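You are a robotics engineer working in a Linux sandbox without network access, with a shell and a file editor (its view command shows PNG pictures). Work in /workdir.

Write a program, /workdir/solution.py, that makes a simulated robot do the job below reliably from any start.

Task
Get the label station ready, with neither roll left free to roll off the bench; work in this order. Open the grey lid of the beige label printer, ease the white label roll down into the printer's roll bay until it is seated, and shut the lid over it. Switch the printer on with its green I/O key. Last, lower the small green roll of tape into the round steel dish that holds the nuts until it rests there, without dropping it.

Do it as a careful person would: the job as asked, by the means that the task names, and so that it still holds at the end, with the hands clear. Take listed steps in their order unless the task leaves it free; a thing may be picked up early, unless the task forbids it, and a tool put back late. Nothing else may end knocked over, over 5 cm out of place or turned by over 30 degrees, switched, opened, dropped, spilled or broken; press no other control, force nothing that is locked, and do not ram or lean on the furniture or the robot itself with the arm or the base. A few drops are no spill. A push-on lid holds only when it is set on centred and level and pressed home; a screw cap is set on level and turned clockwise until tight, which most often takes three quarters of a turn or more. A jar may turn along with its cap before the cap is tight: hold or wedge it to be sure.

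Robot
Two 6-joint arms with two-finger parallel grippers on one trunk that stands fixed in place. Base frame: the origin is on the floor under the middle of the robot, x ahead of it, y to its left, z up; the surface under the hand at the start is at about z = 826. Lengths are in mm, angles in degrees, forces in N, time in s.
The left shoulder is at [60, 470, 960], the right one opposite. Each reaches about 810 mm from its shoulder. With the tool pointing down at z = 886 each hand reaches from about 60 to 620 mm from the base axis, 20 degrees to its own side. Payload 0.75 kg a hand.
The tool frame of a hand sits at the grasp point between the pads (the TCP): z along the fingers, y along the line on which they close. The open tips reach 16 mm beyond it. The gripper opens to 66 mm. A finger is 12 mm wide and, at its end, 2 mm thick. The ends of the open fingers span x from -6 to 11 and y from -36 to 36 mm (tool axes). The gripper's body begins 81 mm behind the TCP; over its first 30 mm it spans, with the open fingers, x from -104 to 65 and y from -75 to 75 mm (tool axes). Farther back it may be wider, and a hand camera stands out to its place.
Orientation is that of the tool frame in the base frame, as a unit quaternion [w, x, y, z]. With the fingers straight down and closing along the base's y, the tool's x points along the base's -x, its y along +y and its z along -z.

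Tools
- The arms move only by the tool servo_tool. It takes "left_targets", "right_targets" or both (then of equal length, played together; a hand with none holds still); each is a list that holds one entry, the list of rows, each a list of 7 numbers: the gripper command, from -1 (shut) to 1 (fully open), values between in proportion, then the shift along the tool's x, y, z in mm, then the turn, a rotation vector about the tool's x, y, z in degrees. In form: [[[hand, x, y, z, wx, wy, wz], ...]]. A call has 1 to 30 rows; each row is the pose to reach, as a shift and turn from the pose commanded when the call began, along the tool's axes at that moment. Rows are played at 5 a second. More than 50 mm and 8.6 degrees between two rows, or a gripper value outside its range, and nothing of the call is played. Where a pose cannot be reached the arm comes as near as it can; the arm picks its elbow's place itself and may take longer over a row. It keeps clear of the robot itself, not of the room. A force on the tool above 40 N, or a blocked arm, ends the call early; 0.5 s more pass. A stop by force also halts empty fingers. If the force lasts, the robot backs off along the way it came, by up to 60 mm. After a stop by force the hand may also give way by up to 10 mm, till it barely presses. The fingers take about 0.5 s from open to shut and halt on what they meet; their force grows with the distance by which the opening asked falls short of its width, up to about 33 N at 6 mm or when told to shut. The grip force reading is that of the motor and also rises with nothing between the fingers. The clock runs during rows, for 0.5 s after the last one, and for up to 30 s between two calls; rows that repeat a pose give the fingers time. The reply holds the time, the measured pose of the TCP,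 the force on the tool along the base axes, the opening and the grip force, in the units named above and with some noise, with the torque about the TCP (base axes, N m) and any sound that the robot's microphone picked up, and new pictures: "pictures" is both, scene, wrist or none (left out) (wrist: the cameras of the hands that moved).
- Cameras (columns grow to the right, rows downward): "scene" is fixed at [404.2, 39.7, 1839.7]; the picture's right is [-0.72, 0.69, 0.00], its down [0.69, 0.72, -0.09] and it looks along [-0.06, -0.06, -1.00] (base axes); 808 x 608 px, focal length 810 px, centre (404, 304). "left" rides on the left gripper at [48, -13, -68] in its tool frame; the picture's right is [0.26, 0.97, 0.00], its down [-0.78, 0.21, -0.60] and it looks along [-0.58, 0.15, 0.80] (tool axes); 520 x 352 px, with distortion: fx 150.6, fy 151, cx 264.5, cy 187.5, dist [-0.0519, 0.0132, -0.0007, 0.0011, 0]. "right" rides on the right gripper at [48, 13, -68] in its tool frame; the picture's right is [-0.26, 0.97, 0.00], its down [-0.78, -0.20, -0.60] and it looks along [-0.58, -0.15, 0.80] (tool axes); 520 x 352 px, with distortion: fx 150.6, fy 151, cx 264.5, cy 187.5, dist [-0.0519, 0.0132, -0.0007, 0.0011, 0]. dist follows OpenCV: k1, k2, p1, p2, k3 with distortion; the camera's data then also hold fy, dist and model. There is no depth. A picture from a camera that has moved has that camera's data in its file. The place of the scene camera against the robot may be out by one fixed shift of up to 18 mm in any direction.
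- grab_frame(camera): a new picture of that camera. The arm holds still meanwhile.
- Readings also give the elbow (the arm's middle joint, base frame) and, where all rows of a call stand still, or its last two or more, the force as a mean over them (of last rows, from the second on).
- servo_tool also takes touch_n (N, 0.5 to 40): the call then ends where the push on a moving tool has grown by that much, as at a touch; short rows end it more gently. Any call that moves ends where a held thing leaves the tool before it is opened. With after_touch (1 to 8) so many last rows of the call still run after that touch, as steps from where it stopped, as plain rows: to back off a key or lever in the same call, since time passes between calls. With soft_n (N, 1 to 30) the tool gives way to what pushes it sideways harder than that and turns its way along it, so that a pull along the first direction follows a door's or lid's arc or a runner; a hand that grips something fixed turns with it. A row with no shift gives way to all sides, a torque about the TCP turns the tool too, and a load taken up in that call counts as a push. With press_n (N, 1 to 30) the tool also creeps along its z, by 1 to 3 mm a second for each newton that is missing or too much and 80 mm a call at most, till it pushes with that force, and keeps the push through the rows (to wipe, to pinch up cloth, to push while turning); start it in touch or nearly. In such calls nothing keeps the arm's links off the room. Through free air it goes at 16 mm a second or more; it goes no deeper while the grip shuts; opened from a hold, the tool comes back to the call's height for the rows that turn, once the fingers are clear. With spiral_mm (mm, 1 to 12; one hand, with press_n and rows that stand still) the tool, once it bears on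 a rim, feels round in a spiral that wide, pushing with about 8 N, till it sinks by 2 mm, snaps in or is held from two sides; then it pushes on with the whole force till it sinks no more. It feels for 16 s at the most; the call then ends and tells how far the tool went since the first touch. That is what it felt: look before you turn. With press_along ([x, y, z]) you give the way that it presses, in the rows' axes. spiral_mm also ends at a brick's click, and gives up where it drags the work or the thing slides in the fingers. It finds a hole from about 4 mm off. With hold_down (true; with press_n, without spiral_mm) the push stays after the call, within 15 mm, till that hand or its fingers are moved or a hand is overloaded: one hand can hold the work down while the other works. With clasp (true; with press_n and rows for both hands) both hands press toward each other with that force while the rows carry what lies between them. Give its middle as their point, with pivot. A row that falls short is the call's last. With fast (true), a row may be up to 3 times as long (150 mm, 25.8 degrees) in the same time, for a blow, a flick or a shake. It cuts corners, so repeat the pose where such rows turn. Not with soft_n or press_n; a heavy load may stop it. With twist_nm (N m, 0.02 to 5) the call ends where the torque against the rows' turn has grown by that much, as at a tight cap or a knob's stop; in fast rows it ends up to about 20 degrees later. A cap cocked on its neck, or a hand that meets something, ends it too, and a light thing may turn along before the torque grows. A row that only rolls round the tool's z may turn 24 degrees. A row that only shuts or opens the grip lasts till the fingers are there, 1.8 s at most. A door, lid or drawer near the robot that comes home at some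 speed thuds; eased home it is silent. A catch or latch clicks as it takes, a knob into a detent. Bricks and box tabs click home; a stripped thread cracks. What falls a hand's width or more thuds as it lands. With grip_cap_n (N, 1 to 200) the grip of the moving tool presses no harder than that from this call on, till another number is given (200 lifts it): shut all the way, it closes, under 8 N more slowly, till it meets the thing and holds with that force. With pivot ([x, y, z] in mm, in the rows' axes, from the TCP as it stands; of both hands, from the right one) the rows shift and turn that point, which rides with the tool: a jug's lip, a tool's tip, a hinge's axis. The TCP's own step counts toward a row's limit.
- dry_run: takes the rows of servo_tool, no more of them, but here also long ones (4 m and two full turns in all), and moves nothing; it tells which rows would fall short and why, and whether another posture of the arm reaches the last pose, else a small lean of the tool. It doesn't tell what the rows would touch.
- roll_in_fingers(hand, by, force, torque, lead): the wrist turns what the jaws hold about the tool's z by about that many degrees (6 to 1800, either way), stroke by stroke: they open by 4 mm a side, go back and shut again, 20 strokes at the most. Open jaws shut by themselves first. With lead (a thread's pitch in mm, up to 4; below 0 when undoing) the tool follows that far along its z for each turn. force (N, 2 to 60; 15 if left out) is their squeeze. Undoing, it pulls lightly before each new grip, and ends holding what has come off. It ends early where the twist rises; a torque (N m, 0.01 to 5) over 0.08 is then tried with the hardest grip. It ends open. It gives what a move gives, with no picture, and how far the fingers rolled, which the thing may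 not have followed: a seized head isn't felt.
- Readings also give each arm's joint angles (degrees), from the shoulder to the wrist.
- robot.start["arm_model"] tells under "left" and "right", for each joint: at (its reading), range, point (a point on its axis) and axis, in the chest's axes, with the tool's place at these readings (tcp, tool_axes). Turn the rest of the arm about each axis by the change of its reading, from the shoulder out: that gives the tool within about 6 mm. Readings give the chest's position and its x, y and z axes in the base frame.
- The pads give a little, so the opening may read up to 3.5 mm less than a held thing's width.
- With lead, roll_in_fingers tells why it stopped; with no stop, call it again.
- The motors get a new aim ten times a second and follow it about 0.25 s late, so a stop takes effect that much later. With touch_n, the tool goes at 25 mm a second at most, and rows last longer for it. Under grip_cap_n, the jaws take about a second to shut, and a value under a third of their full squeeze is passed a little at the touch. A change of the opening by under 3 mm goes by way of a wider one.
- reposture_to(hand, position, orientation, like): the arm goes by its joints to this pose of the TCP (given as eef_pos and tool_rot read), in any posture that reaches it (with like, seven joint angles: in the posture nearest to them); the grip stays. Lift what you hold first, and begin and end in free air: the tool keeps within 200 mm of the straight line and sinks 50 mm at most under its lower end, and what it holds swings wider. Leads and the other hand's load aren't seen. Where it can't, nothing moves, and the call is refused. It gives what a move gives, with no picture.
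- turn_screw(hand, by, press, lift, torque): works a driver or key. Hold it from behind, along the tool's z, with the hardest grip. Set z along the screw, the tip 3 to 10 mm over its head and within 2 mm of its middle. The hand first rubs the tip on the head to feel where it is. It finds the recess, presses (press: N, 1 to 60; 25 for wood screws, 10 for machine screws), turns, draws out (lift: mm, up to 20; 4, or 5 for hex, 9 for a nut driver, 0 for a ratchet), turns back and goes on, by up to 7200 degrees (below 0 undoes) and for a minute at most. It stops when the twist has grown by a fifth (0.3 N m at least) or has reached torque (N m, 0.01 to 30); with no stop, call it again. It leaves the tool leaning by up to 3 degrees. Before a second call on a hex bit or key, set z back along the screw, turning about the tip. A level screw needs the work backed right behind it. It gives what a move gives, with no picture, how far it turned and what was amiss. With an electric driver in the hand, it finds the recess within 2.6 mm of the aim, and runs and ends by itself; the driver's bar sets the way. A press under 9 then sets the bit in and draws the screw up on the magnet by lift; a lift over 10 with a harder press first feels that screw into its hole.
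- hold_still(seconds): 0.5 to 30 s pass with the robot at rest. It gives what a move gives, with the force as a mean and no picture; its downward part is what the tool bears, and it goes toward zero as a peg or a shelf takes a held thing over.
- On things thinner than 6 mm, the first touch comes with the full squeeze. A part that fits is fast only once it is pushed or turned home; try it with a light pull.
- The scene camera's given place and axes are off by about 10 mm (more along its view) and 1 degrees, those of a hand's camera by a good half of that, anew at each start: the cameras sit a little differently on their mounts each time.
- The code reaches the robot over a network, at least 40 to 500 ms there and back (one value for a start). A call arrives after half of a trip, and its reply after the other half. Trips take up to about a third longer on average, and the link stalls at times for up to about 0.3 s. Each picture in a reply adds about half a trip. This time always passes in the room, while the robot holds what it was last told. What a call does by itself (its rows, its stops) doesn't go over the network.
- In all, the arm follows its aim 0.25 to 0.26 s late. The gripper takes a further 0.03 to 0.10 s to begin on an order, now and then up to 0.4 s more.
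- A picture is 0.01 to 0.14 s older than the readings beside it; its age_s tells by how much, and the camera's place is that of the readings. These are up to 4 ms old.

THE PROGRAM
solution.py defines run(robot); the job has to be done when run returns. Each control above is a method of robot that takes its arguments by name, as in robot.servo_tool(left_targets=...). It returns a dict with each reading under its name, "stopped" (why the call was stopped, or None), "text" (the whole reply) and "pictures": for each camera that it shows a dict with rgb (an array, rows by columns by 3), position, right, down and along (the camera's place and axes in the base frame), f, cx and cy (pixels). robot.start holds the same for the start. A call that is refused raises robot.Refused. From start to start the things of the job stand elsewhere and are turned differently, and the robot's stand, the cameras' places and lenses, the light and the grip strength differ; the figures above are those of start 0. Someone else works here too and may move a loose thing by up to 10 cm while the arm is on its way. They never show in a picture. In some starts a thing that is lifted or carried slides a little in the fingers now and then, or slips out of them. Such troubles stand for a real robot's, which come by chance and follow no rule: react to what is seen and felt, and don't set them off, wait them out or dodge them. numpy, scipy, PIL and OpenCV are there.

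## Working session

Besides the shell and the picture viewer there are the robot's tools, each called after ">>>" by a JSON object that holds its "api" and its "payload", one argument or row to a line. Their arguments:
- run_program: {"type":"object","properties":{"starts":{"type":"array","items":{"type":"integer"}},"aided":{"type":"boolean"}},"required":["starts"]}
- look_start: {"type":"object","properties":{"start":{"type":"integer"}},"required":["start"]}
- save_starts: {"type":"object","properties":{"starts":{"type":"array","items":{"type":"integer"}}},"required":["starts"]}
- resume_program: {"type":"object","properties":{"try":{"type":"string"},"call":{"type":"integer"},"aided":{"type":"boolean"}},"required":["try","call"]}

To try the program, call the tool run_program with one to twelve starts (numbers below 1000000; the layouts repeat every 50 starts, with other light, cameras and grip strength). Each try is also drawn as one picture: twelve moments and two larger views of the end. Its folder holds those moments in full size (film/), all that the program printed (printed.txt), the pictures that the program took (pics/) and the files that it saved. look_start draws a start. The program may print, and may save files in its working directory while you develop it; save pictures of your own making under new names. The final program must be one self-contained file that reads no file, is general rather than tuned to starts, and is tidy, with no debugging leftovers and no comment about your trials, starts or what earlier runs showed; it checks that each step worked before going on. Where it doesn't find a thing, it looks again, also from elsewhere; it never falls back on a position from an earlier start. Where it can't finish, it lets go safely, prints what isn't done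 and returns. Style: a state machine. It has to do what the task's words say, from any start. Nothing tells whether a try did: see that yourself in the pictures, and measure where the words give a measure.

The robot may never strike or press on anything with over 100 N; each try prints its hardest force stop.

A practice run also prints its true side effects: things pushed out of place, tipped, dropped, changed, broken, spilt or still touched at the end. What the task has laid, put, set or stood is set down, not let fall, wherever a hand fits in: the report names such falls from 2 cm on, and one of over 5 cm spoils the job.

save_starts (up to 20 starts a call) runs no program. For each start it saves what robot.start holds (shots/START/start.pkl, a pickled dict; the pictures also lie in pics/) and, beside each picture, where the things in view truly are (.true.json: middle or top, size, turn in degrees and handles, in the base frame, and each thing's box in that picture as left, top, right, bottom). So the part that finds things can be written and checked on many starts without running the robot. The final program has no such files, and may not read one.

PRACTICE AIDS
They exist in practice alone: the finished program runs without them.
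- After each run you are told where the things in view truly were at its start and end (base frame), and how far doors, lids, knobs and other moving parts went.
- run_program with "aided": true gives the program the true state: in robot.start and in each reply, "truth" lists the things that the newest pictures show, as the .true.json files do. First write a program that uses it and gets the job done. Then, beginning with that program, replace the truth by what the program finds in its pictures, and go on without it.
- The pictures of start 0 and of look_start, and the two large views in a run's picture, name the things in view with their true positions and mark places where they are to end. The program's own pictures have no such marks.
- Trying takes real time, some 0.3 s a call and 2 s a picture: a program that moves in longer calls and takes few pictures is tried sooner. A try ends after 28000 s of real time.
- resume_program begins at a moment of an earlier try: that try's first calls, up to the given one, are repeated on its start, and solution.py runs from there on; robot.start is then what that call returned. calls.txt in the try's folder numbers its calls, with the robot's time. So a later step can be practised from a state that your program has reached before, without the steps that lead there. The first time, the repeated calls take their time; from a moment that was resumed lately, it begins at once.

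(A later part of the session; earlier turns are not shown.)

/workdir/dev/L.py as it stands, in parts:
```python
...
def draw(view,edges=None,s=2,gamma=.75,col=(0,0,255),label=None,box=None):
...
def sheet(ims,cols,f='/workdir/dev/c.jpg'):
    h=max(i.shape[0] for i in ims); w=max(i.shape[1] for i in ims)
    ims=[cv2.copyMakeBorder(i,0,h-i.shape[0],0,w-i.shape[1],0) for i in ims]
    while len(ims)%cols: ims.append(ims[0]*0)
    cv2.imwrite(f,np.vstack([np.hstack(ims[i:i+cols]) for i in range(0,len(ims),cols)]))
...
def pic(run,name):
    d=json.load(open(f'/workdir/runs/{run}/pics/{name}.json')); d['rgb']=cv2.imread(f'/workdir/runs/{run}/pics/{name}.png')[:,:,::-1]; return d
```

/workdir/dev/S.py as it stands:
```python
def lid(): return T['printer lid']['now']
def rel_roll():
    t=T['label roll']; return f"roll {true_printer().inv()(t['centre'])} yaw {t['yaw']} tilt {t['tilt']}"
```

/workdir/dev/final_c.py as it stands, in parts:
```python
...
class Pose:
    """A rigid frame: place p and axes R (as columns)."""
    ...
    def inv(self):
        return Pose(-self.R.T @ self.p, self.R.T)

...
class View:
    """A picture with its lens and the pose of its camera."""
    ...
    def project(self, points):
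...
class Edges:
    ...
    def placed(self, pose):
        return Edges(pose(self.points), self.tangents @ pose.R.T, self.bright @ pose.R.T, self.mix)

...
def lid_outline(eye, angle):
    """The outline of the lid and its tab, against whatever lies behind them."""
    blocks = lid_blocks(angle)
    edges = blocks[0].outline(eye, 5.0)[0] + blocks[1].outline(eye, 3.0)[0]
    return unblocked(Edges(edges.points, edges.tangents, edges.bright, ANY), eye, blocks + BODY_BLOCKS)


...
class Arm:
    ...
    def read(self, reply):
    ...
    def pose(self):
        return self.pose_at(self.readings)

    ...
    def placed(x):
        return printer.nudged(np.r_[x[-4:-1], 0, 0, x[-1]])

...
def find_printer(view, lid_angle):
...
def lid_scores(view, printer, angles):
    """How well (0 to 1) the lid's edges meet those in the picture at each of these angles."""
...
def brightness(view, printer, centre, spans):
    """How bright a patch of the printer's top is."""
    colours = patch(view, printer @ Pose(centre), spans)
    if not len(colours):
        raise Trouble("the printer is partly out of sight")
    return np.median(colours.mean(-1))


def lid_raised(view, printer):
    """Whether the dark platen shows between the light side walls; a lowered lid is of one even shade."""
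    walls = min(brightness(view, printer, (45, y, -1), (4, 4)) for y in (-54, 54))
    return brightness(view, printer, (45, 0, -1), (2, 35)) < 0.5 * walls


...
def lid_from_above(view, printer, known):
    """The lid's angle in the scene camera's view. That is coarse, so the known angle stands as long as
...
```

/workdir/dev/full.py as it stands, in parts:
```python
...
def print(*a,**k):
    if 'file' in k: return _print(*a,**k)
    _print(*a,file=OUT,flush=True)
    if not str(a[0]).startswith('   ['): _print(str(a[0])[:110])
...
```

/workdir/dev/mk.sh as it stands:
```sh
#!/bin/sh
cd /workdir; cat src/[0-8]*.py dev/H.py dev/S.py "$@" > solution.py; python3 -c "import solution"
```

View /workdir/dev/c.jpg

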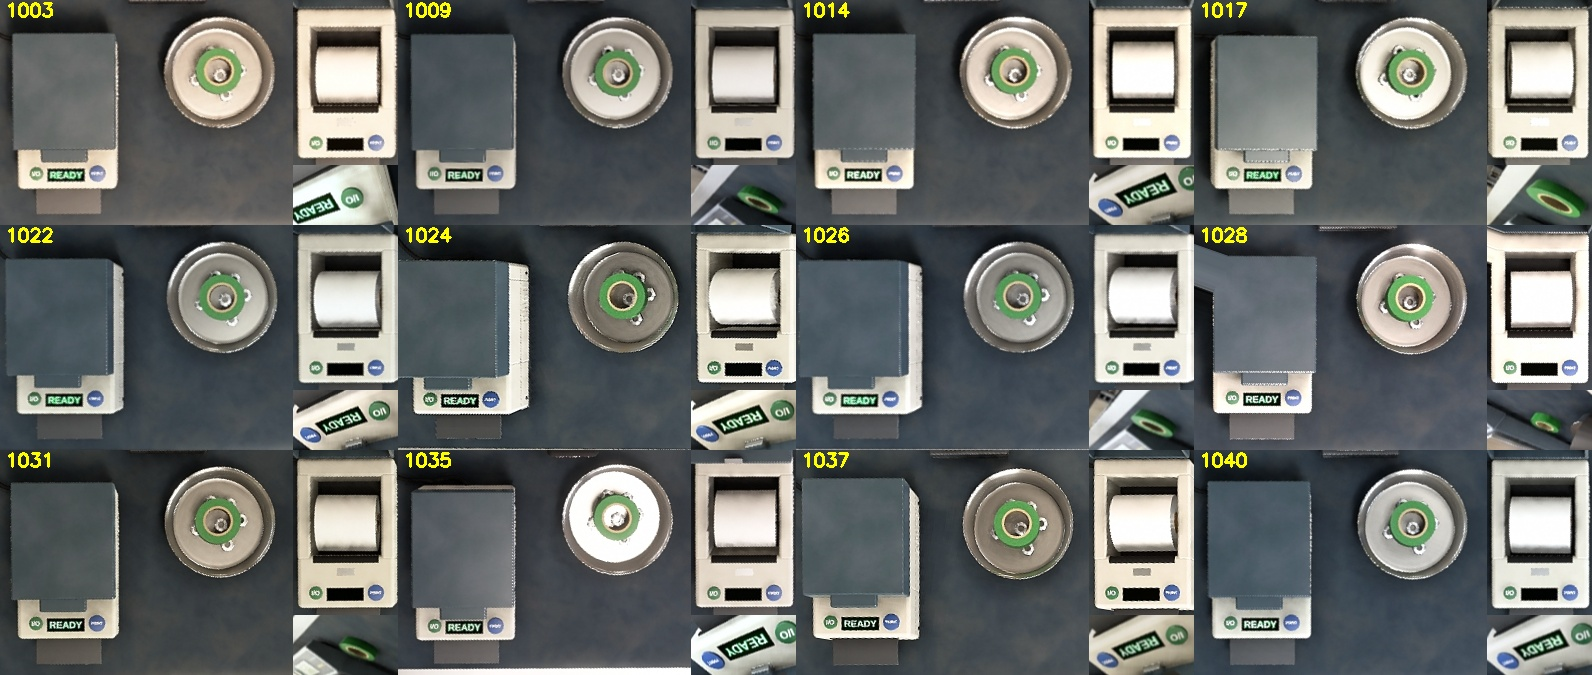

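>>> {"api": "run_program", "payload": {
  "starts": [2001,2007,2029,2033,44,45,46,47,48,49]
}}

```text
start 2001: the program ran to its end; ended at 389 s after 153 calls; force stops 0; side effects: none; picture: runs/037_start2001/film.png
truly, at the start (base frame, mm): printer lid middle [407.0, 145.0, 928.0], turned to -0.0 degrees (shut 0.0, open 105.0); label roll middle [237.0, -71.0, 864.0], turned -94.0 degrees; printer power key middle [305.0, 185.0, 901.0], slid to -0.0 (shut 0.0, open 2.0); insulating tape middle [298.0, -167.0, 835.0], turned -158.0 degrees; parts dish top [440.0, -60.0, 840.0], turned -90.0 degrees; print key middle [305.0, 105.0, 901.0], slid to -0.0 (shut 0.0, open 2.0); label printer middle [367.0, 145.0, 864.0], turned -90.0 degrees; nut middle [410.0, -72.0, 844.0], turned 25.0 degrees; nut middle [438.0, -63.0, 844.0], turned 2.0 degrees; nut middle [444.0, -91.0, 844.0], turned -90.0 degrees; nut middle [432.0, -30.0, 844.0], turned -21.0 degrees; steel parts dish middle [440.0, -60.0, 847.0], turned -90.0 degrees; label printer plug middle [535.0, 313.0, 906.0], turned 0.0 degrees; nut middle [466.0, -76.0, 844.0], turned -67.0 degrees; nut middle [470.0, -49.0, 844.0], turned -44.0 degrees; label printer cord middle [509.0, 237.0, 836.0]
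truly, at the end (base frame, mm): printer lid middle [407.0, 145.0, 928.0], turned to -0.0 degrees (shut 0.0, open 105.0); printer power key middle [305.0, 185.0, 901.0], slid to -0.0 (shut 0.0, open 2.0); insulating tape middle [443.0, -60.0, 857.0], turned -139.0 degrees; parts dish top [440.0, -60.0, 840.0], turned -90.0 degrees; scale power key middle [272.0, -510.0, 869.0], slid to -0.0 (shut 0.0, open 2.0); tare key middle [272.0, -550.0, 869.0], slid to -0.0 (shut 0.0, open 2.0); parts scale middle [375.0, -435.0, 863.0], turned -90.0 degrees; label printer plug middle [535.0, 313.0, 906.0], turned 0.0 degrees
truly, parts that move: printer lid turns from 0 (shut) to 105 (open) degrees: -0 at the start, -0 to 94 on the way, -0 at the end; printer power key slides from 0 (shut) to 2 (open) mm: -0 at the start, -0 to 1.5 on the way, -0 at the end; print key slides from 0 (shut) to 2 (open) mm: -0 at the start, -0 to -0 on the way, -0 at the end; scale power key slides from 0 (shut) to 2 (open) mm: -0 at the start, -0 to -0 on the way, -0 at the end; tare key slides from 0 (shut) to 2 (open) mm: -0 at the start, -0 to -0 on the way, -0 at the end; come key slides from 0 (shut) to 2 (open) mm: -0 at the start, -0 to -0 on the way, -0 at the end; down key slides from 0 (shut) to 2 (open) mm: -0 at the start, -0 to -0 on the way, -0 at the end; scanner trigger slides from 0 (shut) to 4 (open) mm: -0 at the start, -0 to -0 on the way, -0 at the end
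A thing is not where it was; looking again.
The label station is ready.

start 2007: the program ran to its end; ended at 370 s after 149 calls; force stops 0; side effects: none; picture: runs/037_start2007/film.png
truly, at the start (base frame, mm): printer lid middle [507.0, 45.0, 928.0], turned to -0.0 degrees (shut 0.0, open 105.0); label roll middle [397.0, -234.0, 864.0], turned -24.0 degrees; printer power key middle [405.0, 85.0, 901.0], slid to -0.0 (shut 0.0, open 2.0); insulating tape middle [523.0, -292.0, 835.0], turned -97.0 degrees; parts dish top [540.0, -160.0, 840.0], turned -90.0 degrees; print key middle [405.0, 5.0, 901.0], slid to -0.0 (shut 0.0, open 2.0); nut middle [510.0, -172.0, 844.0], turned 25.0 degrees; label printer middle [467.0, 45.0, 864.0], turned -90.0 degrees; nut middle [532.0, -130.0, 844.0], turned -21.0 degrees; nut middle [538.0, -163.0, 844.0], turned 2.0 degrees; steel parts dish middle [540.0, -160.0, 847.0], turned -90.0 degrees; nut middle [544.0, -191.0, 844.0], turned -90.0 degrees
truly, at the end (base frame, mm): printer lid middle [507.0, 45.0, 928.0], turned to -0.0 degrees (shut 0.0, open 105.0); printer power key middle [405.0, 85.0, 901.0], slid to -0.0 (shut 0.0, open 2.0); insulating tape middle [541.0, -159.0, 857.0], turned -96.0 degrees; parts dish top [540.0, -160.0, 840.0], turned -90.0 degrees; scale power key middle [372.0, -610.0, 869.0], slid to -0.0 (shut 0.0, open 2.0); tare key middle [372.0, -650.0, 869.0], slid to -0.0 (shut 0.0, open 2.0); parts scale middle [475.0, -535.0, 863.0], turned -90.0 degrees
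truly, parts that move: printer lid turns from 0 (shut) to 105 (open) degrees: -0 at the start, -0 to 93.6 on the way, -0 at the end; printer power key slides from 0 (shut) to 2 (open) mm: -0 at the start, -0 to 1.5 on the way, -0 at the end; print key slides from 0 (shut) to 2 (open) mm: -0 at the start, -0 to -0 on the way, -0 at the end; scale power key slides from 0 (shut) to 2 (open) mm: -0 at the start, -0 to -0 on the way, -0 at the end; tare key slides from 0 (shut) to 2 (open) mm: -0 at the start, -0 to -0 on the way, -0 at the end; scanner trigger slides from 0 (shut) to 4 (open) mm: -0 at the start, -0 to -0 on the way, -0 at the end; left bench drawer slides from 0 (shut) to 360 (open) mm: 0 at the start, 0 to 0 on the way, 0 at the end
A thing is not where it was; looking again.
The label station is ready.

start 2029: the program ran to its end; ended at 372 s after 146 calls; force stops 0; side effects: none; picture: runs/037_start2029/film.png
truly, at the start (base frame, mm): printer lid middle [457.0, 145.0, 928.0], turned to -0.0 degrees (shut 0.0, open 105.0); label roll middle [336.0, 16.0, 864.0], turned 25.0 degrees; printer's roll bay top [458.0, 145.0, 838.0], turned -90.0 degrees; printer power key middle [355.0, 185.0, 901.0], slid to -0.0 (shut 0.0, open 2.0); insulating tape middle [383.0, -181.0, 835.0], turned 1.0 degrees; parts dish top [490.0, -60.0, 840.0], turned -90.0 degrees; print key middle [355.0, 105.0, 901.0], slid to -0.0 (shut 0.0, open 2.0); scale power key middle [322.0, -510.0, 869.0], slid to -0.0 (shut 0.0, open 2.0); tare key middle [322.0, -550.0, 869.0], slid to -0.0 (shut 0.0, open 2.0); parts scale middle [425.0, -435.0, 863.0], turned -90.0 degrees; label printer middle [417.0, 145.0, 864.0], turned -90.0 degrees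; nut middle [482.0, -30.0, 844.0], turned -21.0 degrees; nut middle [460.0, -72.0, 844.0], turned 25.0 degrees; nut middle [488.0, -63.0, 844.0], turned 2.0 degrees; steel parts dish middle [490.0, -60.0, 847.0], turned -90.0 degrees; nut middle [520.0, -49.0, 844.0], turned -44.0 degrees
truly, at the end (base frame, mm): printer lid middle [457.0, 145.0, 928.0], turned to -0.0 degrees (shut 0.0, open 105.0); printer power key middle [355.0, 185.0, 901.0], slid to -0.0 (shut 0.0, open 2.0); insulating tape middle [491.0, -59.0, 857.0], turned 14.0 degrees; parts dish top [490.0, -60.0, 840.0], turned -90.0 degrees; scale power key middle [322.0, -510.0, 869.0], slid to -0.0 (shut 0.0, open 2.0); tare key middle [322.0, -550.0, 869.0], slid to -0.0 (shut 0.0, open 2.0); parts scale middle [425.0, -435.0, 863.0], turned -90.0 degrees
truly, parts that move: printer lid turns from 0 (shut) to 105 (open) degrees: -0 at the start, -0 to 94.3 on the way, -0 at the end; printer power key slides from 0 (shut) to 2 (open) mm: -0 at the start, -0 to 1.5 on the way, -0 at the end; print key slides from 0 (shut) to 2 (open) mm: -0 at the start, -0 to -0 on the way, -0 at the end; scale power key slides from 0 (shut) to 2 (open) mm: -0 at the start, -0 to -0 on the way, -0 at the end; tare key slides from 0 (shut) to 2 (open) mm: -0 at the start, -0 to -0 on the way, -0 at the end; scanner trigger slides from 0 (shut) to 4 (open) mm: -0 at the start, -0 to -0 on the way, -0 at the end; left bench drawer slides from 0 (shut) to 360 (open) mm: 0 at the start, 0 to 0 on the way, 0 at the end
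A thing is not where it was; looking again.
The label station is ready.

start 2033: the program ran to its end; ended at 290 s after 134 calls; force stops 0; side effects: none; picture: runs/037_start2033/film.png
truly, at the start (base frame, mm): printer lid middle [457.0, 145.0, 928.0], turned to -0.0 degrees (shut 0.0, open 105.0); label roll middle [303.0, -76.0, 864.0], turned 103.0 degrees; printer power key middle [355.0, 185.0, 901.0], slid to -0.0 (shut 0.0, open 2.0); insulating tape middle [280.0, -193.0, 835.0], turned -83.0 degrees; parts dish top [490.0, -60.0, 840.0], turned -90.0 degrees; print key middle [355.0, 105.0, 901.0], slid to -0.0 (shut 0.0, open 2.0); label printer middle [417.0, 145.0, 864.0], turned -90.0 degrees; nut middle [460.0, -72.0, 844.0], turned 25.0 degrees; nut middle [488.0, -63.0, 844.0], turned 2.0 degrees; nut middle [494.0, -91.0, 844.0], turned -90.0 degrees; nut middle [482.0, -30.0, 844.0], turned -21.0 degrees; steel parts dish middle [490.0, -60.0, 847.0], turned -90.0 degrees; nut middle [516.0, -76.0, 844.0], turned -67.0 degrees; nut middle [520.0, -49.0, 844.0], turned -44.0 degrees
truly, at the end (base frame, mm): printer lid middle [457.0, 145.0, 928.0], turned to -0.0 degrees (shut 0.0, open 105.0); printer power key middle [355.0, 185.0, 901.0], slid to -0.0 (shut 0.0, open 2.0); insulating tape middle [492.0, -60.0, 857.0], turned -87.0 degrees; parts dish top [490.0, -60.0, 840.0], turned -90.0 degrees; scale power key middle [322.0, -510.0, 869.0], slid to -0.0 (shut 0.0, open 2.0); tare key middle [322.0, -550.0, 869.0], slid to -0.0 (shut 0.0, open 2.0); parts scale middle [425.0, -435.0, 863.0], turned -90.0 degrees
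truly, parts that move: printer lid turns from 0 (shut) to 105 (open) degrees: -0 at the start, -0 to 93.8 on the way, -0 at the end; printer power key slides from 0 (shut) to 2 (open) mm: -0 at the start, -0 to 1.5 on the way, -0 at the end; print key slides from 0 (shut) to 2 (open) mm: -0 at the start, -0 to -0 on the way, -0 at the end; scale power key slides from 0 (shut) to 2 (open) mm: -0 at the start, -0 to -0 on the way, -0 at the end; tare key slides from 0 (shut) to 2 (open) mm: -0 at the start, -0 to -0 on the way, -0 at the end; scanner trigger slides from 0 (shut) to 4 (open) mm: -0 at the start, -0 to -0 on the way, -0 at the end; left bench drawer slides from 0 (shut) to 360 (open) mm: 0 at the start, 0 to 0 on the way, 0 at the end
The label station is ready.

start 44: the program ran to its end; ended at 352 s after 156 calls; force stops 0; side effects: none; picture: runs/037_start44/film.png
truly, at the start (base frame, mm): printer lid middle [457.0, 145.0, 928.0], turned to -0.0 degrees (shut 0.0, open 105.0); label roll middle [334.0, -35.0, 864.0], turned -80.0 degrees; printer's roll bay top [458.0, 145.0, 838.0], turned -90.0 degrees; printer power key middle [355.0, 185.0, 901.0], slid to -0.0 (shut 0.0, open 2.0); insulating tape middle [293.0, -210.0, 835.0], turned 106.0 degrees; parts dish top [490.0, -60.0, 840.0], turned -90.0 degrees; print key middle [355.0, 105.0, 901.0], slid to -0.0 (shut 0.0, open 2.0); scale power key middle [322.0, -510.0, 869.0], slid to -0.0 (shut 0.0, open 2.0); tare key middle [322.0, -550.0, 869.0], slid to -0.0 (shut 0.0, open 2.0); parts scale middle [425.0, -435.0, 863.0], turned -90.0 degrees; label printer middle [417.0, 145.0, 864.0], turned -90.0 degrees; nut middle [482.0, -30.0, 844.0], turned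 -21.0 degrees; nut middle [460.0, -72.0, 844.0], turned 25.0 degrees
truly, at the end (base frame, mm): printer lid middle [457.0, 145.0, 928.0], turned to -0.0 degrees (shut 0.0, open 105.0); printer power key middle [355.0, 185.0, 901.0], slid to -0.0 (shut 0.0, open 2.0); insulating tape middle [494.0, -60.0, 857.0], turned 118.0 degrees; parts dish top [490.0, -60.0, 840.0], turned -90.0 degrees; scale power key middle [322.0, -510.0, 869.0], slid to -0.0 (shut 0.0, open 2.0); tare key middle [322.0, -550.0, 869.0], slid to -0.0 (shut 0.0, open 2.0); parts scale middle [425.0, -435.0, 863.0], turned -90.0 degrees
truly, parts that move: printer lid turns from 0 (shut) to 105 (open) degrees: -0 at the start, -0 to 93.1 on the way, -0 at the end; printer power key slides from 0 (shut) to 2 (open) mm: -0 at the start, -0 to 1.5 on the way, -0 at the end; print key slides from 0 (shut) to 2 (open) mm: -0 at the start, -0 to -0 on the way, -0 at the end; scale power key slides from 0 (shut) to 2 (open) mm: -0 at the start, -0 to -0 on the way, -0 at the end; tare key slides from 0 (shut) to 2 (open) mm: -0 at the start, -0 to -0 on the way, -0 at the end; scanner trigger slides from 0 (shut) to 4 (open) mm: -0 at the start, -0 to -0 on the way, -0 at the end; left bench drawer slides from 0 (shut) to 360 (open) mm: 0 at the start, 0 to 0 on the way, 0 at the end; right bench drawer slides from 0 (shut) to 360 (open) mm: 0 at the start, 0 to 0 on the way, 0 at the end
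The label station is ready.

start 45: the program ran to its end; ended at 373 s after 171 calls; force stops 0; side effects: none; picture: runs/037_start45/film.png
truly, at the start (base frame, mm): printer lid middle [457.0, 95.0, 928.0], turned to -0.0 degrees (shut 0.0, open 105.0); label roll middle [349.0, -39.0, 864.0], turned 85.0 degrees; printer power key middle [355.0, 135.0, 901.0], slid to -0.0 (shut 0.0, open 2.0); insulating tape middle [382.0, -252.0, 835.0], turned -52.0 degrees; parts dish top [490.0, -110.0, 840.0], turned -90.0 degrees; print key middle [355.0, 55.0, 901.0], slid to -0.0 (shut 0.0, open 2.0); label printer middle [417.0, 95.0, 864.0], turned -90.0 degrees; nut middle [460.0, -122.0, 844.0], turned 25.0 degrees; nut middle [482.0, -80.0, 844.0], turned -21.0 degrees; nut middle [488.0, -113.0, 844.0], turned 2.0 degrees; nut middle [494.0, -141.0, 844.0], turned -90.0 degrees; steel parts dish middle [490.0, -110.0, 847.0], turned -90.0 degrees; nut middle [516.0, -126.0, 844.0], turned -67.0 degrees; nut middle [520.0, -99.0, 844.0], turned -44.0 degrees; label printer plug middle [585.0, 263.0, 906.0], turned 0.0 degrees; barcode scanner middle [638.0, -40.0, 922.0], turned -90.0 degrees
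truly, at the end (base frame, mm): printer lid middle [457.0, 95.0, 928.0], turned to -0.0 degrees (shut 0.0, open 105.0); printer's roll bay top [458.0, 95.0, 838.0], turned -90.0 degrees; printer power key middle [355.0, 135.0, 901.0], slid to -0.0 (shut 0.0, open 2.0); insulating tape middle [491.0, -109.0, 857.0], turned -54.0 degrees; parts dish top [490.0, -110.0, 840.0], turned -90.0 degrees; scale power key middle [322.0, -560.0, 869.0], slid to -0.0 (shut 0.0, open 2.0); tare key middle [322.0, -600.0, 869.0], slid to -0.0 (shut 0.0, open 2.0); parts scale middle [425.0, -485.0, 863.0], turned -90.0 degrees
truly, parts that move: printer lid turns from 0 (shut) to 105 (open) degrees: -0 at the start, -0 to 93.3 on the way, -0 at the end; printer power key slides from 0 (shut) to 2 (open) mm: -0 at the start, -0 to 1.5 on the way, -0 at the end; print key slides from 0 (shut) to 2 (open) mm: -0 at the start, -0 to -0 on the way, -0 at the end; scale power key slides from 0 (shut) to 2 (open) mm: -0 at the start, -0 to -0 on the way, -0 at the end; tare key slides from 0 (shut) to 2 (open) mm: -0 at the start, -0 to -0 on the way, -0 at the end; scanner trigger slides from 0 (shut) to 4 (open) mm: -0 at the start, -0 to -0 on the way, -0 at the end; left bench drawer slides from 0 (shut) to 360 (open) mm: 0 at the start, 0 to 0 on the way, 0 at the end
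The label station is ready.

start 46: the program ran to its end; ended at 614 s after 249 calls; force stops 0; side effects: none; picture: runs/037_start46/film.png
truly, at the start (base frame, mm): printer lid middle [457.0, 95.0, 928.0], turned to -0.0 degrees (shut 0.0, open 105.0); label roll middle [344.0, -100.0, 864.0], turned 109.0 degrees; printer power key middle [355.0, 135.0, 901.0], slid to -0.0 (shut 0.0, open 2.0); insulating tape middle [298.0, -231.0, 835.0], turned -2.0 degrees; parts dish top [490.0, -110.0, 840.0], turned -90.0 degrees; print key middle [355.0, 55.0, 901.0], slid to -0.0 (shut 0.0, open 2.0); nut middle [460.0, -122.0, 844.0], turned 25.0 degrees; nut middle [482.0, -80.0, 844.0], turned -21.0 degrees; nut middle [488.0, -113.0, 844.0], turned 2.0 degrees; label printer middle [417.0, 95.0, 864.0], turned -90.0 degrees; steel parts dish middle [490.0, -110.0, 847.0], turned -90.0 degrees; nut middle [494.0, -141.0, 844.0], turned -90.0 degrees; nut middle [516.0, -126.0, 844.0], turned -67.0 degrees; nut middle [520.0, -99.0, 844.0], turned -44.0 degrees; label printer plug middle [585.0, 263.0, 906.0], turned 0.0 degrees; barcode scanner middle [638.0, -40.0, 922.0], turned -90.0 degrees
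truly, at the end (base frame, mm): printer lid middle [578.0, 95.0, 973.0], turned to 103.3 degrees (shut 0.0, open 105.0); label roll middle [344.0, -100.0, 864.0], turned 109.0 degrees; printer's roll bay top [458.0, 95.0, 838.0], turned -90.0 degrees; printer power key middle [355.0, 135.0, 901.0], slid to -0.0 (shut 0.0, open 2.0); insulating tape middle [298.0, -231.0, 835.0], turned -2.0 degrees; parts dish top [490.0, -110.0, 840.0], turned -90.0 degrees; scale power key middle [322.0, -560.0, 869.0], slid to -0.0 (shut 0.0, open 2.0); tare key middle [322.0, -600.0, 869.0], slid to -0.0 (shut 0.0, open 2.0); parts scale middle [425.0, -485.0, 863.0], turned -90.0 degrees
truly, parts that move: printer lid turns from 0 (shut) to 105 (open) degrees: -0 at the start, -0 to 103.3 on the way, 103.3 at the end; printer power key slides from 0 (shut) to 2 (open) mm: -0 at the start, -0 to -0 on the way, -0 at the end; print key slides from 0 (shut) to 2 (open) mm: -0 at the start, -0 to -0 on the way, -0 at the end; scale power key slides from 0 (shut) to 2 (open) mm: -0 at the start, -0 to -0 on the way, -0 at the end; tare key slides from 0 (shut) to 2 (open) mm: -0 at the start, -0 to -0 on the way, -0 at the end; scanner trigger slides from 0 (shut) to 4 (open) mm: -0 at the start, -0 to -0 on the way, -0 at the end; left bench drawer slides from 0 (shut) to 360 (open) mm: 0 at the start, 0 to 0 on the way, 0 at the end
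Not done: open the lid; seat the label roll; shut the lid; switch the printer on; lay the tape in the dish.

start 47: the program ran to its end; ended at 365 s after 177 calls; force stops 0; side effects: none; picture: runs/037_start47/film.png
truly, at the start (base frame, mm): printer lid middle [457.0, 95.0, 928.0], turned to -0.0 degrees (shut 0.0, open 105.0); label roll middle [337.0, -251.0, 864.0], turned -97.0 degrees; printer power key middle [355.0, 135.0, 901.0], slid to -0.0 (shut 0.0, open 2.0); insulating tape middle [496.0, -279.0, 835.0], turned -123.0 degrees; parts dish top [490.0, -110.0, 840.0], turned -90.0 degrees; print key middle [355.0, 55.0, 901.0], slid to -0.0 (shut 0.0, open 2.0); nut middle [460.0, -122.0, 844.0], turned 25.0 degrees; nut middle [482.0, -80.0, 844.0], turned -21.0 degrees; nut middle [488.0, -113.0, 844.0], turned 2.0 degrees; nut middle [494.0, -141.0, 844.0], turned -90.0 degrees; steel parts dish middle [490.0, -110.0, 847.0], turned -90.0 degrees; nut middle [516.0, -126.0, 844.0], turned -67.0 degrees; label printer middle [417.0, 95.0, 864.0], turned -90.0 degrees; nut middle [520.0, -99.0, 844.0], turned -44.0 degrees; label printer plug middle [585.0, 263.0, 906.0], turned 0.0 degrees
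truly, at the end (base frame, mm): printer lid middle [457.0, 95.0, 928.0], turned to -0.0 degrees (shut 0.0, open 105.0); printer's roll bay top [458.0, 95.0, 838.0], turned -90.0 degrees; printer power key middle [355.0, 135.0, 901.0], slid to -0.0 (shut 0.0, open 2.0); insulating tape middle [492.0, -109.0, 857.0], turned -122.0 degrees; parts dish top [490.0, -110.0, 840.0], turned -90.0 degrees; scale power key middle [322.0, -560.0, 869.0], slid to -0.0 (shut 0.0, open 2.0); tare key middle [322.0, -600.0, 869.0], slid to -0.0 (shut 0.0, open 2.0); parts scale middle [425.0, -485.0, 863.0], turned -90.0 degrees
truly, parts that move: printer lid turns from 0 (shut) to 105 (open) degrees: -0 at the start, -0 to 93.8 on the way, -0 at the end; printer power key slides from 0 (shut) to 2 (open) mm: -0 at the start, -0 to 1.5 on the way, -0 at the end; print key slides from 0 (shut) to 2 (open) mm: -0 at the start, -0 to -0 on the way, -0 at the end; scale power key slides from 0 (shut) to 2 (open) mm: -0 at the start, -0 to -0 on the way, -0 at the end; tare key slides from 0 (shut) to 2 (open) mm: -0 at the start, -0 to -0 on the way, -0 at the end; scanner trigger slides from 0 (shut) to 4 (open) mm: -0 at the start, -0 to -0 on the way, -0 at the end; left bench drawer slides from 0 (shut) to 360 (open) mm: 0 at the start, 0 to 0 on the way, 0 at the end
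The label station is ready.

start 48: the program ran to its end; ended at 303 s after 145 calls; force stops 0; side effects: none; picture: runs/037_start48/film.png
truly, at the start (base frame, mm): printer lid middle [457.0, 45.0, 928.0], turned to -0.0 degrees (shut 0.0, open 105.0); label roll middle [314.0, -97.0, 864.0], turned -32.0 degrees; printer power key middle [355.0, 85.0, 901.0], slid to -0.0 (shut 0.0, open 2.0); insulating tape middle [327.0, -321.0, 835.0], turned -56.0 degrees; parts dish top [490.0, -160.0, 840.0], turned -90.0 degrees; print key middle [355.0, 5.0, 901.0], slid to -0.0 (shut 0.0, open 2.0); nut middle [460.0, -172.0, 844.0], turned 25.0 degrees; nut middle [488.0, -163.0, 844.0], turned 2.0 degrees; nut middle [482.0, -130.0, 844.0], turned -21.0 degrees; nut middle [494.0, -191.0, 844.0], turned -90.0 degrees; steel parts dish middle [490.0, -160.0, 847.0], turned -90.0 degrees; nut middle [516.0, -176.0, 844.0], turned -67.0 degrees; nut middle [520.0, -149.0, 844.0], turned -44.0 degrees; label printer middle [417.0, 45.0, 864.0], turned -90.0 degrees; scanner trigger middle [634.0, -90.0, 941.0], slid to -0.0 (shut 0.0, open 4.0); barcode scanner middle [638.0, -90.0, 922.0], turned -90.0 degrees
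truly, at the end (base frame, mm): printer lid middle [457.0, 45.0, 928.0], turned to -0.0 degrees (shut 0.0, open 105.0); printer's roll bay top [458.0, 45.0, 838.0], turned -90.0 degrees; printer power key middle [355.0, 85.0, 901.0], slid to -0.0 (shut 0.0, open 2.0); insulating tape middle [491.0, -160.0, 857.0], turned -40.0 degrees; parts dish top [490.0, -160.0, 840.0], turned -90.0 degrees; scale power key middle [322.0, -610.0, 869.0], slid to -0.0 (shut 0.0, open 2.0); tare key middle [322.0, -650.0, 869.0], slid to -0.0 (shut 0.0, open 2.0); parts scale middle [425.0, -535.0, 863.0], turned -90.0 degrees
truly, parts that move: printer lid turns from 0 (shut) to 105 (open) degrees: -0 at the start, -0 to 93.7 on the way, -0 at the end; printer power key slides from 0 (shut) to 2 (open) mm: -0 at the start, -0 to 1.5 on the way, -0 at the end; print key slides from 0 (shut) to 2 (open) mm: -0 at the start, -0 to -0 on the way, -0 at the end; scanner trigger slides from 0 (shut) to 4 (open) mm: -0 at the start, -0 to -0 on the way, -0 at the end; scale power key slides from 0 (shut) to 2 (open) mm: -0 at the start, -0 to -0 on the way, -0 at the end; tare key slides from 0 (shut) to 2 (open) mm: -0 at the start, -0 to -0 on the way, -0 at the end; left bench drawer slides from 0 (shut) to 360 (open) mm: 0 at the start, 0 to 0 on the way, 0 at the end; right bench drawer slides from 0 (shut) to 360 (open) mm: 0 at the start, 0 to 0 on the way, 0 at the end
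The label station is ready.

start 49: the program ran to its end; ended at 401 s after 164 calls; force stops 0; side effects: none; picture: runs/037_start49/film.png
truly, at the start (base frame, mm): printer lid middle [407.0, 145.0, 928.0], turned to -0.0 degrees (shut 0.0, open 105.0); label roll middle [271.0, -20.0, 864.0], turned 93.0 degrees; printer's roll bay top [408.0, 145.0, 838.0], turned -90.0 degrees; printer power key middle [305.0, 185.0, 901.0], slid to -0.0 (shut 0.0, open 2.0); insulating tape middle [412.0, -219.0, 835.0], turned 152.0 degrees; parts dish top [440.0, -60.0, 840.0], turned -90.0 degrees; print key middle [305.0, 105.0, 901.0], slid to -0.0 (shut 0.0, open 2.0); scale power key middle [272.0, -510.0, 869.0], slid to -0.0 (shut 0.0, open 2.0); tare key middle [272.0, -550.0, 869.0], slid to -0.0 (shut 0.0, open 2.0); parts scale middle [375.0, -435.0, 863.0], turned -90.0 degrees; label printer middle [367.0, 145.0, 864.0], turned -90.0 degrees; nut middle [432.0, -30.0, 844.0], turned -21.0 degrees; nut middle [410.0, -72.0, 844.0], turned 25.0 degrees; nut middle [438.0, -63.0, 844.0], turned 2.0 degrees; label printer plug middle [535.0, 313.0, 906.0], turned 0.0 degrees; steel parts dish middle [440.0, -60.0, 847.0], turned -90.0 degrees
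truly, at the end (base frame, mm): printer lid middle [407.0, 145.0, 928.0], turned to -0.0 degrees (shut 0.0, open 105.0); printer power key middle [305.0, 185.0, 901.0], slid to -0.0 (shut 0.0, open 2.0); insulating tape middle [442.0, -59.0, 857.0], turned 166.0 degrees; parts dish top [440.0, -60.0, 840.0], turned -90.0 degrees; scale power key middle [272.0, -510.0, 869.0], slid to -0.0 (shut 0.0, open 2.0); tare key middle [272.0, -550.0, 869.0], slid to -0.0 (shut 0.0, open 2.0); parts scale middle [375.0, -435.0, 863.0], turned -90.0 degrees; label printer plug middle [535.0, 313.0, 906.0], turned 0.0 degrees
truly, parts that move: printer lid turns from 0 (shut) to 105 (open) degrees: -0 at the start, -0 to 94 on the way, -0 at the end; printer power key slides from 0 (shut) to 2 (open) mm: -0 at the start, -0 to 1.5 on the way, -0 at the end; print key slides from 0 (shut) to 2 (open) mm: -0 at the start, -0 to -0 on the way, -0 at the end; scale power key slides from 0 (shut) to 2 (open) mm: -0 at the start, -0 to -0 on the way, -0 at the end; tare key slides from 0 (shut) to 2 (open) mm: -0 at the start, -0 to -0 on the way, -0 at the end; scanner trigger slides from 0 (shut) to 4 (open) mm: -0 at the start, -0 to -0 on the way, -0 at the end; left bench drawer slides from 0 (shut) to 360 (open) mm: 0 at the start, 0 to 0 on the way, 0 at the end
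The label station is ready.
```

```bash
cd /workdir; ls runs/037_start46/pics | grep png | tr '\n' ' '; cat > dev/t74.py <<'E'
exec(open('dev/L.py').read())
import os
run='037_start46'; names=sorted(n[:-4] for n in os.listdir(f'runs/{run}/pics') if n.endswith('scene.png'))
TP=Pose([355,95,903]); v=View(pic(run,names[2])); P=find_printer(v,0); corr=TP@P.inv(); print('\ncamera',TP.inv()(corr(v.pose.p)))
ims=[]
for n in names[3:8]+names[-1:]:
    v=View(pic(run,n)); v.pose=corr@v.pose
    A=np.arange(0,106,2); sc=lid_scores(v,TP,A)
    print(n,'raised',lid_raised(v,TP),[round(float(brightness(v,TP,c,s))) for c,s in (((45,-54,-1),(4,4)),((45,54,-1),(4,4)),((45,0,-1),(2,35)))],'best',A[sc.argmax()],sc.max().round(2),'above(92)',lid_from_above(v,TP,92)); print('   ',sc[::3])
    c=v.project(TP([90,0,0])); ims.append(draw(v,[lid_outline(TP.inv()(v.pose.p),A[sc.argmax()]).placed(TP)],s=2,label=n,box=(int(c[0])-130,int(c[1])-130,int(c[0])+130,int(c[1])+130)))
sheet(ims,3)
E
python dev/t74.py
```

```text
000_left.png 000_right.png 000_scene.png 005_scene.png 010_left.png 014_left.png 016_left.png 019_left.png 021_left.png 026_right.png 030_right.png 037_right.png 041_right.png 046_right.png 050_scene.png 051_scene.png 061_left.png 067_left.png 073_scene.png 077_left.png 082_left.png 087_scene.png 096_left.png 102_left.png 108_scene.png 117_left.png 123_left.png 128_scene.png 137_left.png 144_left.png 149_scene.png 158_left.png 163_left.png 169_scene.png 177_left.png 183_left.png 188_scene.png 196_left.png 202_left.png 207_scene.png 215_left.png 221_left.png 226_scene.png 234_left.png 240_left.png 245_scene.png 253_left.png 259_left.png 264_scene.png 272_left.png 277_left.png 282_scene.png 
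camera [-352.69   95.46  951.71]
051_scene raised False [94, 91, 96] best 0 0.58 above(92) 4.0
    [0.58 0.42 0.45 0.38 0.37 0.37 0.36 0.35 0.33 0.33 0.35 0.35 0.36 0.39 0.37 0.35 0.35 0.35]
073_scene raised True [232, 226, 31] best 94 0.51 above(92) 92
    [0.39 0.46 0.44 0.38 0.38 0.41 0.4  0.42 0.43 0.43 0.39 0.42 0.44 0.5  0.47 0.46 0.51 0.48]
087_scene raised True [232, 226, 31] best 102 0.51 above(92) 92
    [0.39 0.47 0.43 0.39 0.4  0.4  0.41 0.41 0.42 0.43 0.41 0.41 0.42 0.43 0.45 0.48 0.46 0.51]
108_scene raised True [232, 226, 31] best 102 0.51 above(92) 92
    [0.38 0.47 0.43 0.39 0.4  0.39 0.4  0.41 0.42 0.43 0.41 0.41 0.42 0.43 0.45 0.48 0.46 0.51]
128_scene raised True [232, 226, 31] best 104 0.5 above(92) 92
    [0.38 0.46 0.43 0.39 0.4  0.39 0.4  0.41 0.42 0.42 0.4  0.41 0.41 0.43 0.45 0.48 0.47 0.5 ]
282_scene raised True [232, 226, 31] best 104 0.5 above(92) 92
    [0.39 0.47 0.43 0.39 0.4  0.4  0.4  0.41 0.42 0.42 0.41 0.41 0.41 0.43 0.45 0.48 0.47 0.5 ]
```

View /workdir/dev/c.jpg

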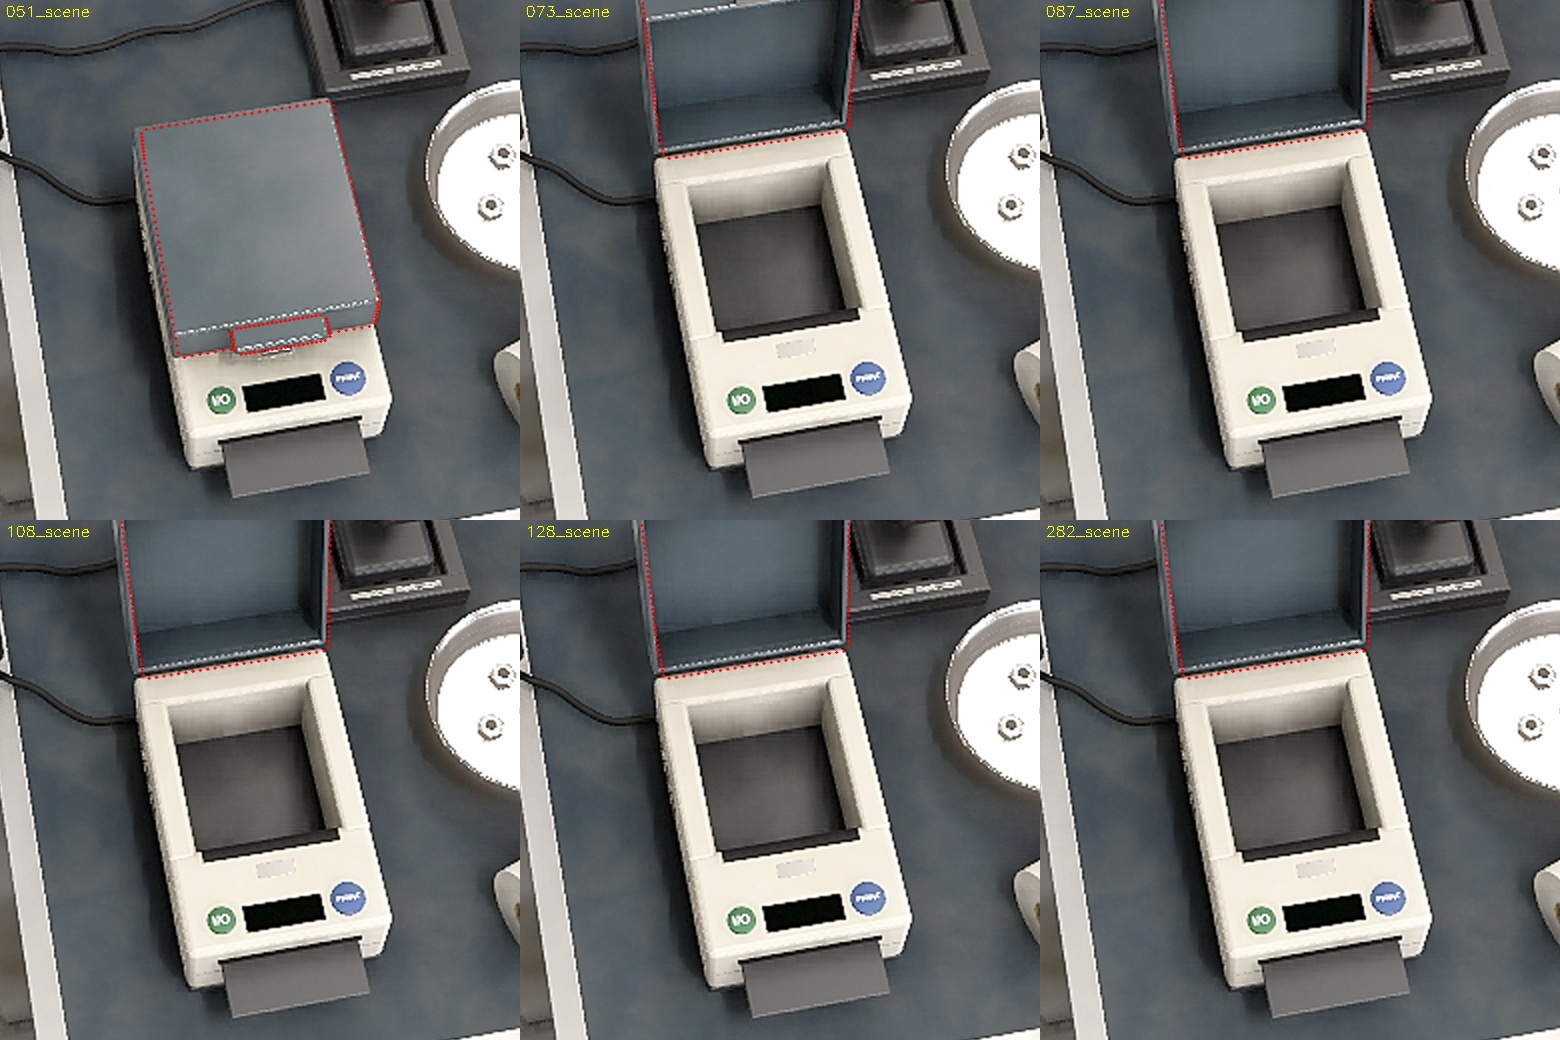

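```bash
cd /workdir && cat > dev/stop3.py <<'E'
VISITS=3
E
dev/mk.sh dev/full.py dev/stop3.py && echo built
```

```text
built
```

>>> {"api": "run_program", "payload": {
  "starts": [46],
  "aided": true
}}

```text
start 46: the program ran to its end; ended at 242 s after 89 calls; force stops 0; side effects: none; picture: runs/038_start46/film.png
truly, at the start (base frame, mm): printer lid middle [457.0, 95.0, 928.0], turned to -0.0 degrees (shut 0.0, open 105.0); label roll middle [344.0, -100.0, 864.0], turned 109.0 degrees; printer power key middle [355.0, 135.0, 901.0], slid to -0.0 (shut 0.0, open 2.0); insulating tape middle [298.0, -231.0, 835.0], turned -2.0 degrees; parts dish top [490.0, -110.0, 840.0], turned -90.0 degrees; print key middle [355.0, 55.0, 901.0], slid to -0.0 (shut 0.0, open 2.0); nut middle [460.0, -122.0, 844.0], turned 25.0 degrees; nut middle [482.0, -80.0, 844.0], turned -21.0 degrees; nut middle [488.0, -113.0, 844.0], turned 2.0 degrees; label printer middle [417.0, 95.0, 864.0], turned -90.0 degrees; steel parts dish middle [490.0, -110.0, 847.0], turned -90.0 degrees; nut middle [494.0, -141.0, 844.0], turned -90.0 degrees; nut middle [516.0, -126.0, 844.0], turned -67.0 degrees; nut middle [520.0, -99.0, 844.0], turned -44.0 degrees; label printer plug middle [585.0, 263.0, 906.0], turned 0.0 degrees; barcode scanner middle [638.0, -40.0, 922.0], turned -90.0 degrees
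truly, at the end (base frame, mm): printer lid middle [577.0, 95.0, 973.0], turned to 102.7 degrees (shut 0.0, open 105.0); label roll middle [344.0, -100.0, 864.0], turned 109.0 degrees; printer's roll bay top [458.0, 95.0, 838.0], turned -90.0 degrees; printer power key middle [355.0, 135.0, 901.0], slid to -0.0 (shut 0.0, open 2.0); insulating tape middle [298.0, -231.0, 835.0], turned -2.0 degrees; parts dish top [490.0, -110.0, 840.0], turned -90.0 degrees; scale power key middle [322.0, -560.0, 869.0], slid to -0.0 (shut 0.0, open 2.0); tare key middle [322.0, -600.0, 869.0], slid to -0.0 (shut 0.0, open 2.0); parts scale middle [425.0, -485.0, 863.0], turned -90.0 degrees
truly, parts that move: printer lid turns from 0 (shut) to 105 (open) degrees: -0 at the start, -0 to 102.7 on the way, 102.7 at the end; printer power key slides from 0 (shut) to 2 (open) mm: -0 at the start, -0 to -0 on the way, -0 at the end; print key slides from 0 (shut) to 2 (open) mm: -0 at the start, -0 to -0 on the way, -0 at the end; scale power key slides from 0 (shut) to 2 (open) mm: -0 at the start, -0 to -0 on the way, -0 at the end; tare key slides from 0 (shut) to 2 (open) mm: -0 at the start, -0 to -0 on the way, -0 at the end; scanner trigger slides from 0 (shut) to 4 (open) mm: -0 at the start, -0 to -0 on the way, -0 at the end; left bench drawer slides from 0 (shut) to 360 (open) mm: 0 at the start, 0 to 0 on the way, 0 at the end
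Not done: open the lid; seat the label roll; shut the lid; switch the printer on; lay the tape in the dish.
find_station open_lid open_lid open_lid give_up cpu 98
```

```bash
cd /workdir && cat src/*.py > solution.py; d=$(ls -d runs/*_start46 | tail -1); echo $d; cut -c1-170 $d/diag.txt | head -60
```

```text
runs/038_start46
== find_station [0] t0 lid -0.0 roll [ -11. -195.  -39.] yaw 109.0 tilt 0 tape [298.0, -231.0, 835.0] 0
  find_dish 57/72 [521.2 -97.3 868. ]
  find_tape 79/80 [ 320.7 -223.2  837.4] [22.7  7.8  2.4]
  find_roll 60/100 None 
== review [38] t89 lid -0.0 roll [ -11. -195.  -39.] yaw 109.0 tilt 0 tape [298.0, -231.0, 835.0] 0
  find_dish 61/72 [ 492.7 -110.3  868. ]
  find_tape 79/80 [ 295.  -234.9  837.2] [-3.  -3.9  2.2]
  find_roll 64/100 [ 341.3 -100.9  864. ] [-2.7 -0.9  0. ] yaw 1.3 tilt -0.0/0
  lid above 0.0 known 0.0 true -0.0
== open_lid [39] t89 lid -0.0 roll [ -11. -195.  -39.] yaw 109.0 tilt 0 tape [298.0, -231.0, 835.0] 0
  printer_near [ 1.3 -4.9 -1.2 -0.4  0.  -0.6] err [-1.9 -1.6 -0.8 -0.4  0.   0.1]
  lid near 0.0 expected 0.0 true -0.0
  work [50] miss [ 1.4  1.1  3.1 -0.2 -0.3  0.3] gap 38.6 lid 94.1 roll [ -11. -195.  -39.] yaw 109.0 tilt 0 tape [298.0, -231.0, 835.0] 0
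  work [51] miss [-0.9 -0.1  0.1  0.1 -0.3 -0.1] gap 56.6 lid 92.9 roll [ -11. -195.  -39.] yaw 109.0 tilt 0 tape [298.0, -231.0, 835.0] 0
  lid near 93.0 expected 92.0 true 92.9
== review [52] t155 lid 92.9 roll [ -11. -195.  -39.] yaw 109.0 tilt 0 tape [298.0, -231.0, 835.0] 0
  find_dish 61/72 [ 492.7 -110.3  868. ]
  find_tape 79/80 [ 295.  -234.9  837.3] [-3.  -3.9  2.3]
  find_roll 64/100 [ 341.4 -100.9  864. ] [-2.6 -0.9  0. ] yaw 1.2 tilt -0.0/0
  lid above 18 known 93.0 true 92.9
== open_lid [57] t163 lid 92.9 roll [ -11. -195.  -39.] yaw 109.0 tilt 0 tape [298.0, -231.0, 835.0] 0
  printer_near [10.5 -2.1  0.5 -0.  -0.4 -0.8] err [-3.1  1.6  0.8 -0.  -0.4 -0.3]
  lid near 24 expected 18 true 92.9
  work [63] miss [ 0.2  0.5  2.6  0.  -0.3  0.2] gap 37.5 lid 101.8 roll [ -11. -195.  -39.] yaw 109.0 tilt 0 tape [298.0, -231.0, 835.0] 0
  work [64] miss [-1.2 -0.7 -1.9  0.2  0.1  0. ] gap 56.3 lid 102.7 roll [ -11. -195.  -39.] yaw 109.0 tilt 0 tape [298.0, -231.0, 835.0] 0
  lid near 102.0 expected 92.0 true 102.7
== review [65] t192 lid 102.7 roll [ -11. -195.  -39.] yaw 109.0 tilt 0 tape [298.0, -231.0, 835.0] 0
  find_dish 60/72 [ 492.5 -110.3  868. ]
  find_tape 79/80 [ 295.  -234.9  837.2] [-3.  -3.9  2.2]
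  find_roll 64/100 [ 341.4 -100.9  864. ] [-2.6 -0.9  0. ] yaw 1.2 tilt -0.0/0
  lid above 4 known 102.0 true 102.7
== open_lid [70] t200 lid 102.7 roll [ -11. -195.  -39.] yaw 109.0 tilt 0 tape [298.0, -231.0, 835.0] 0
  printer_near [ 8.4 -0.2  3.3  0.4  0.  -0.3] err [-5.2  3.5  3.7  0.4  0.   0.2]
  lid near 2 expected 4 true 102.7
  work [80] miss [ 0.4  0.7  3.6 -0.2 -0.6  0.3] gap 38.2 lid 102.7 roll [ -11. -195.  -39.] yaw 109.0 tilt 0 tape [298.0, -231.0, 835.0] 0
  work [81] miss [-1.2  0.3  2.1 -0.1 -0.1  0.1] gap 57.1 lid 102.7 roll [ -11. -195.  -39.] yaw 109.0 tilt 0 tape [298.0, -231.0, 835.0] 0
  lid near 99.0 expected 92.0 true 102.7
== review [82] t235 lid 102.7 roll [ -11. -195.  -39.] yaw 109.0 tilt 0 tape [298.0, -231.0, 835.0] 0
  find_dish 59/72 [ 492.7 -110.3  868. ]
  find_tape 79/80 [ 295.  -234.9  837.2] [-3.  -3.9  2.2]
  find_roll 64/100 [ 341.4 -100.9  864. ] [-2.6 -0.9  0. ] yaw 1.2 tilt -0.0/0
  lid above 4 known 99.0 true 102.7
== give_up [87] t242 lid 102.7 roll [ -11. -195.  -39.] yaw 109.0 tilt 0 tape [298.0, -231.0, 835.0] 0
Not done: open the lid; seat the label roll; shut the lid; switch the printer on; lay the tape in the dish.
END lid 102.7 roll [ -11. -195.  -39.] yaw 109.0 tilt 0 tape [298.0, -231.0, 835.0] 0
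```

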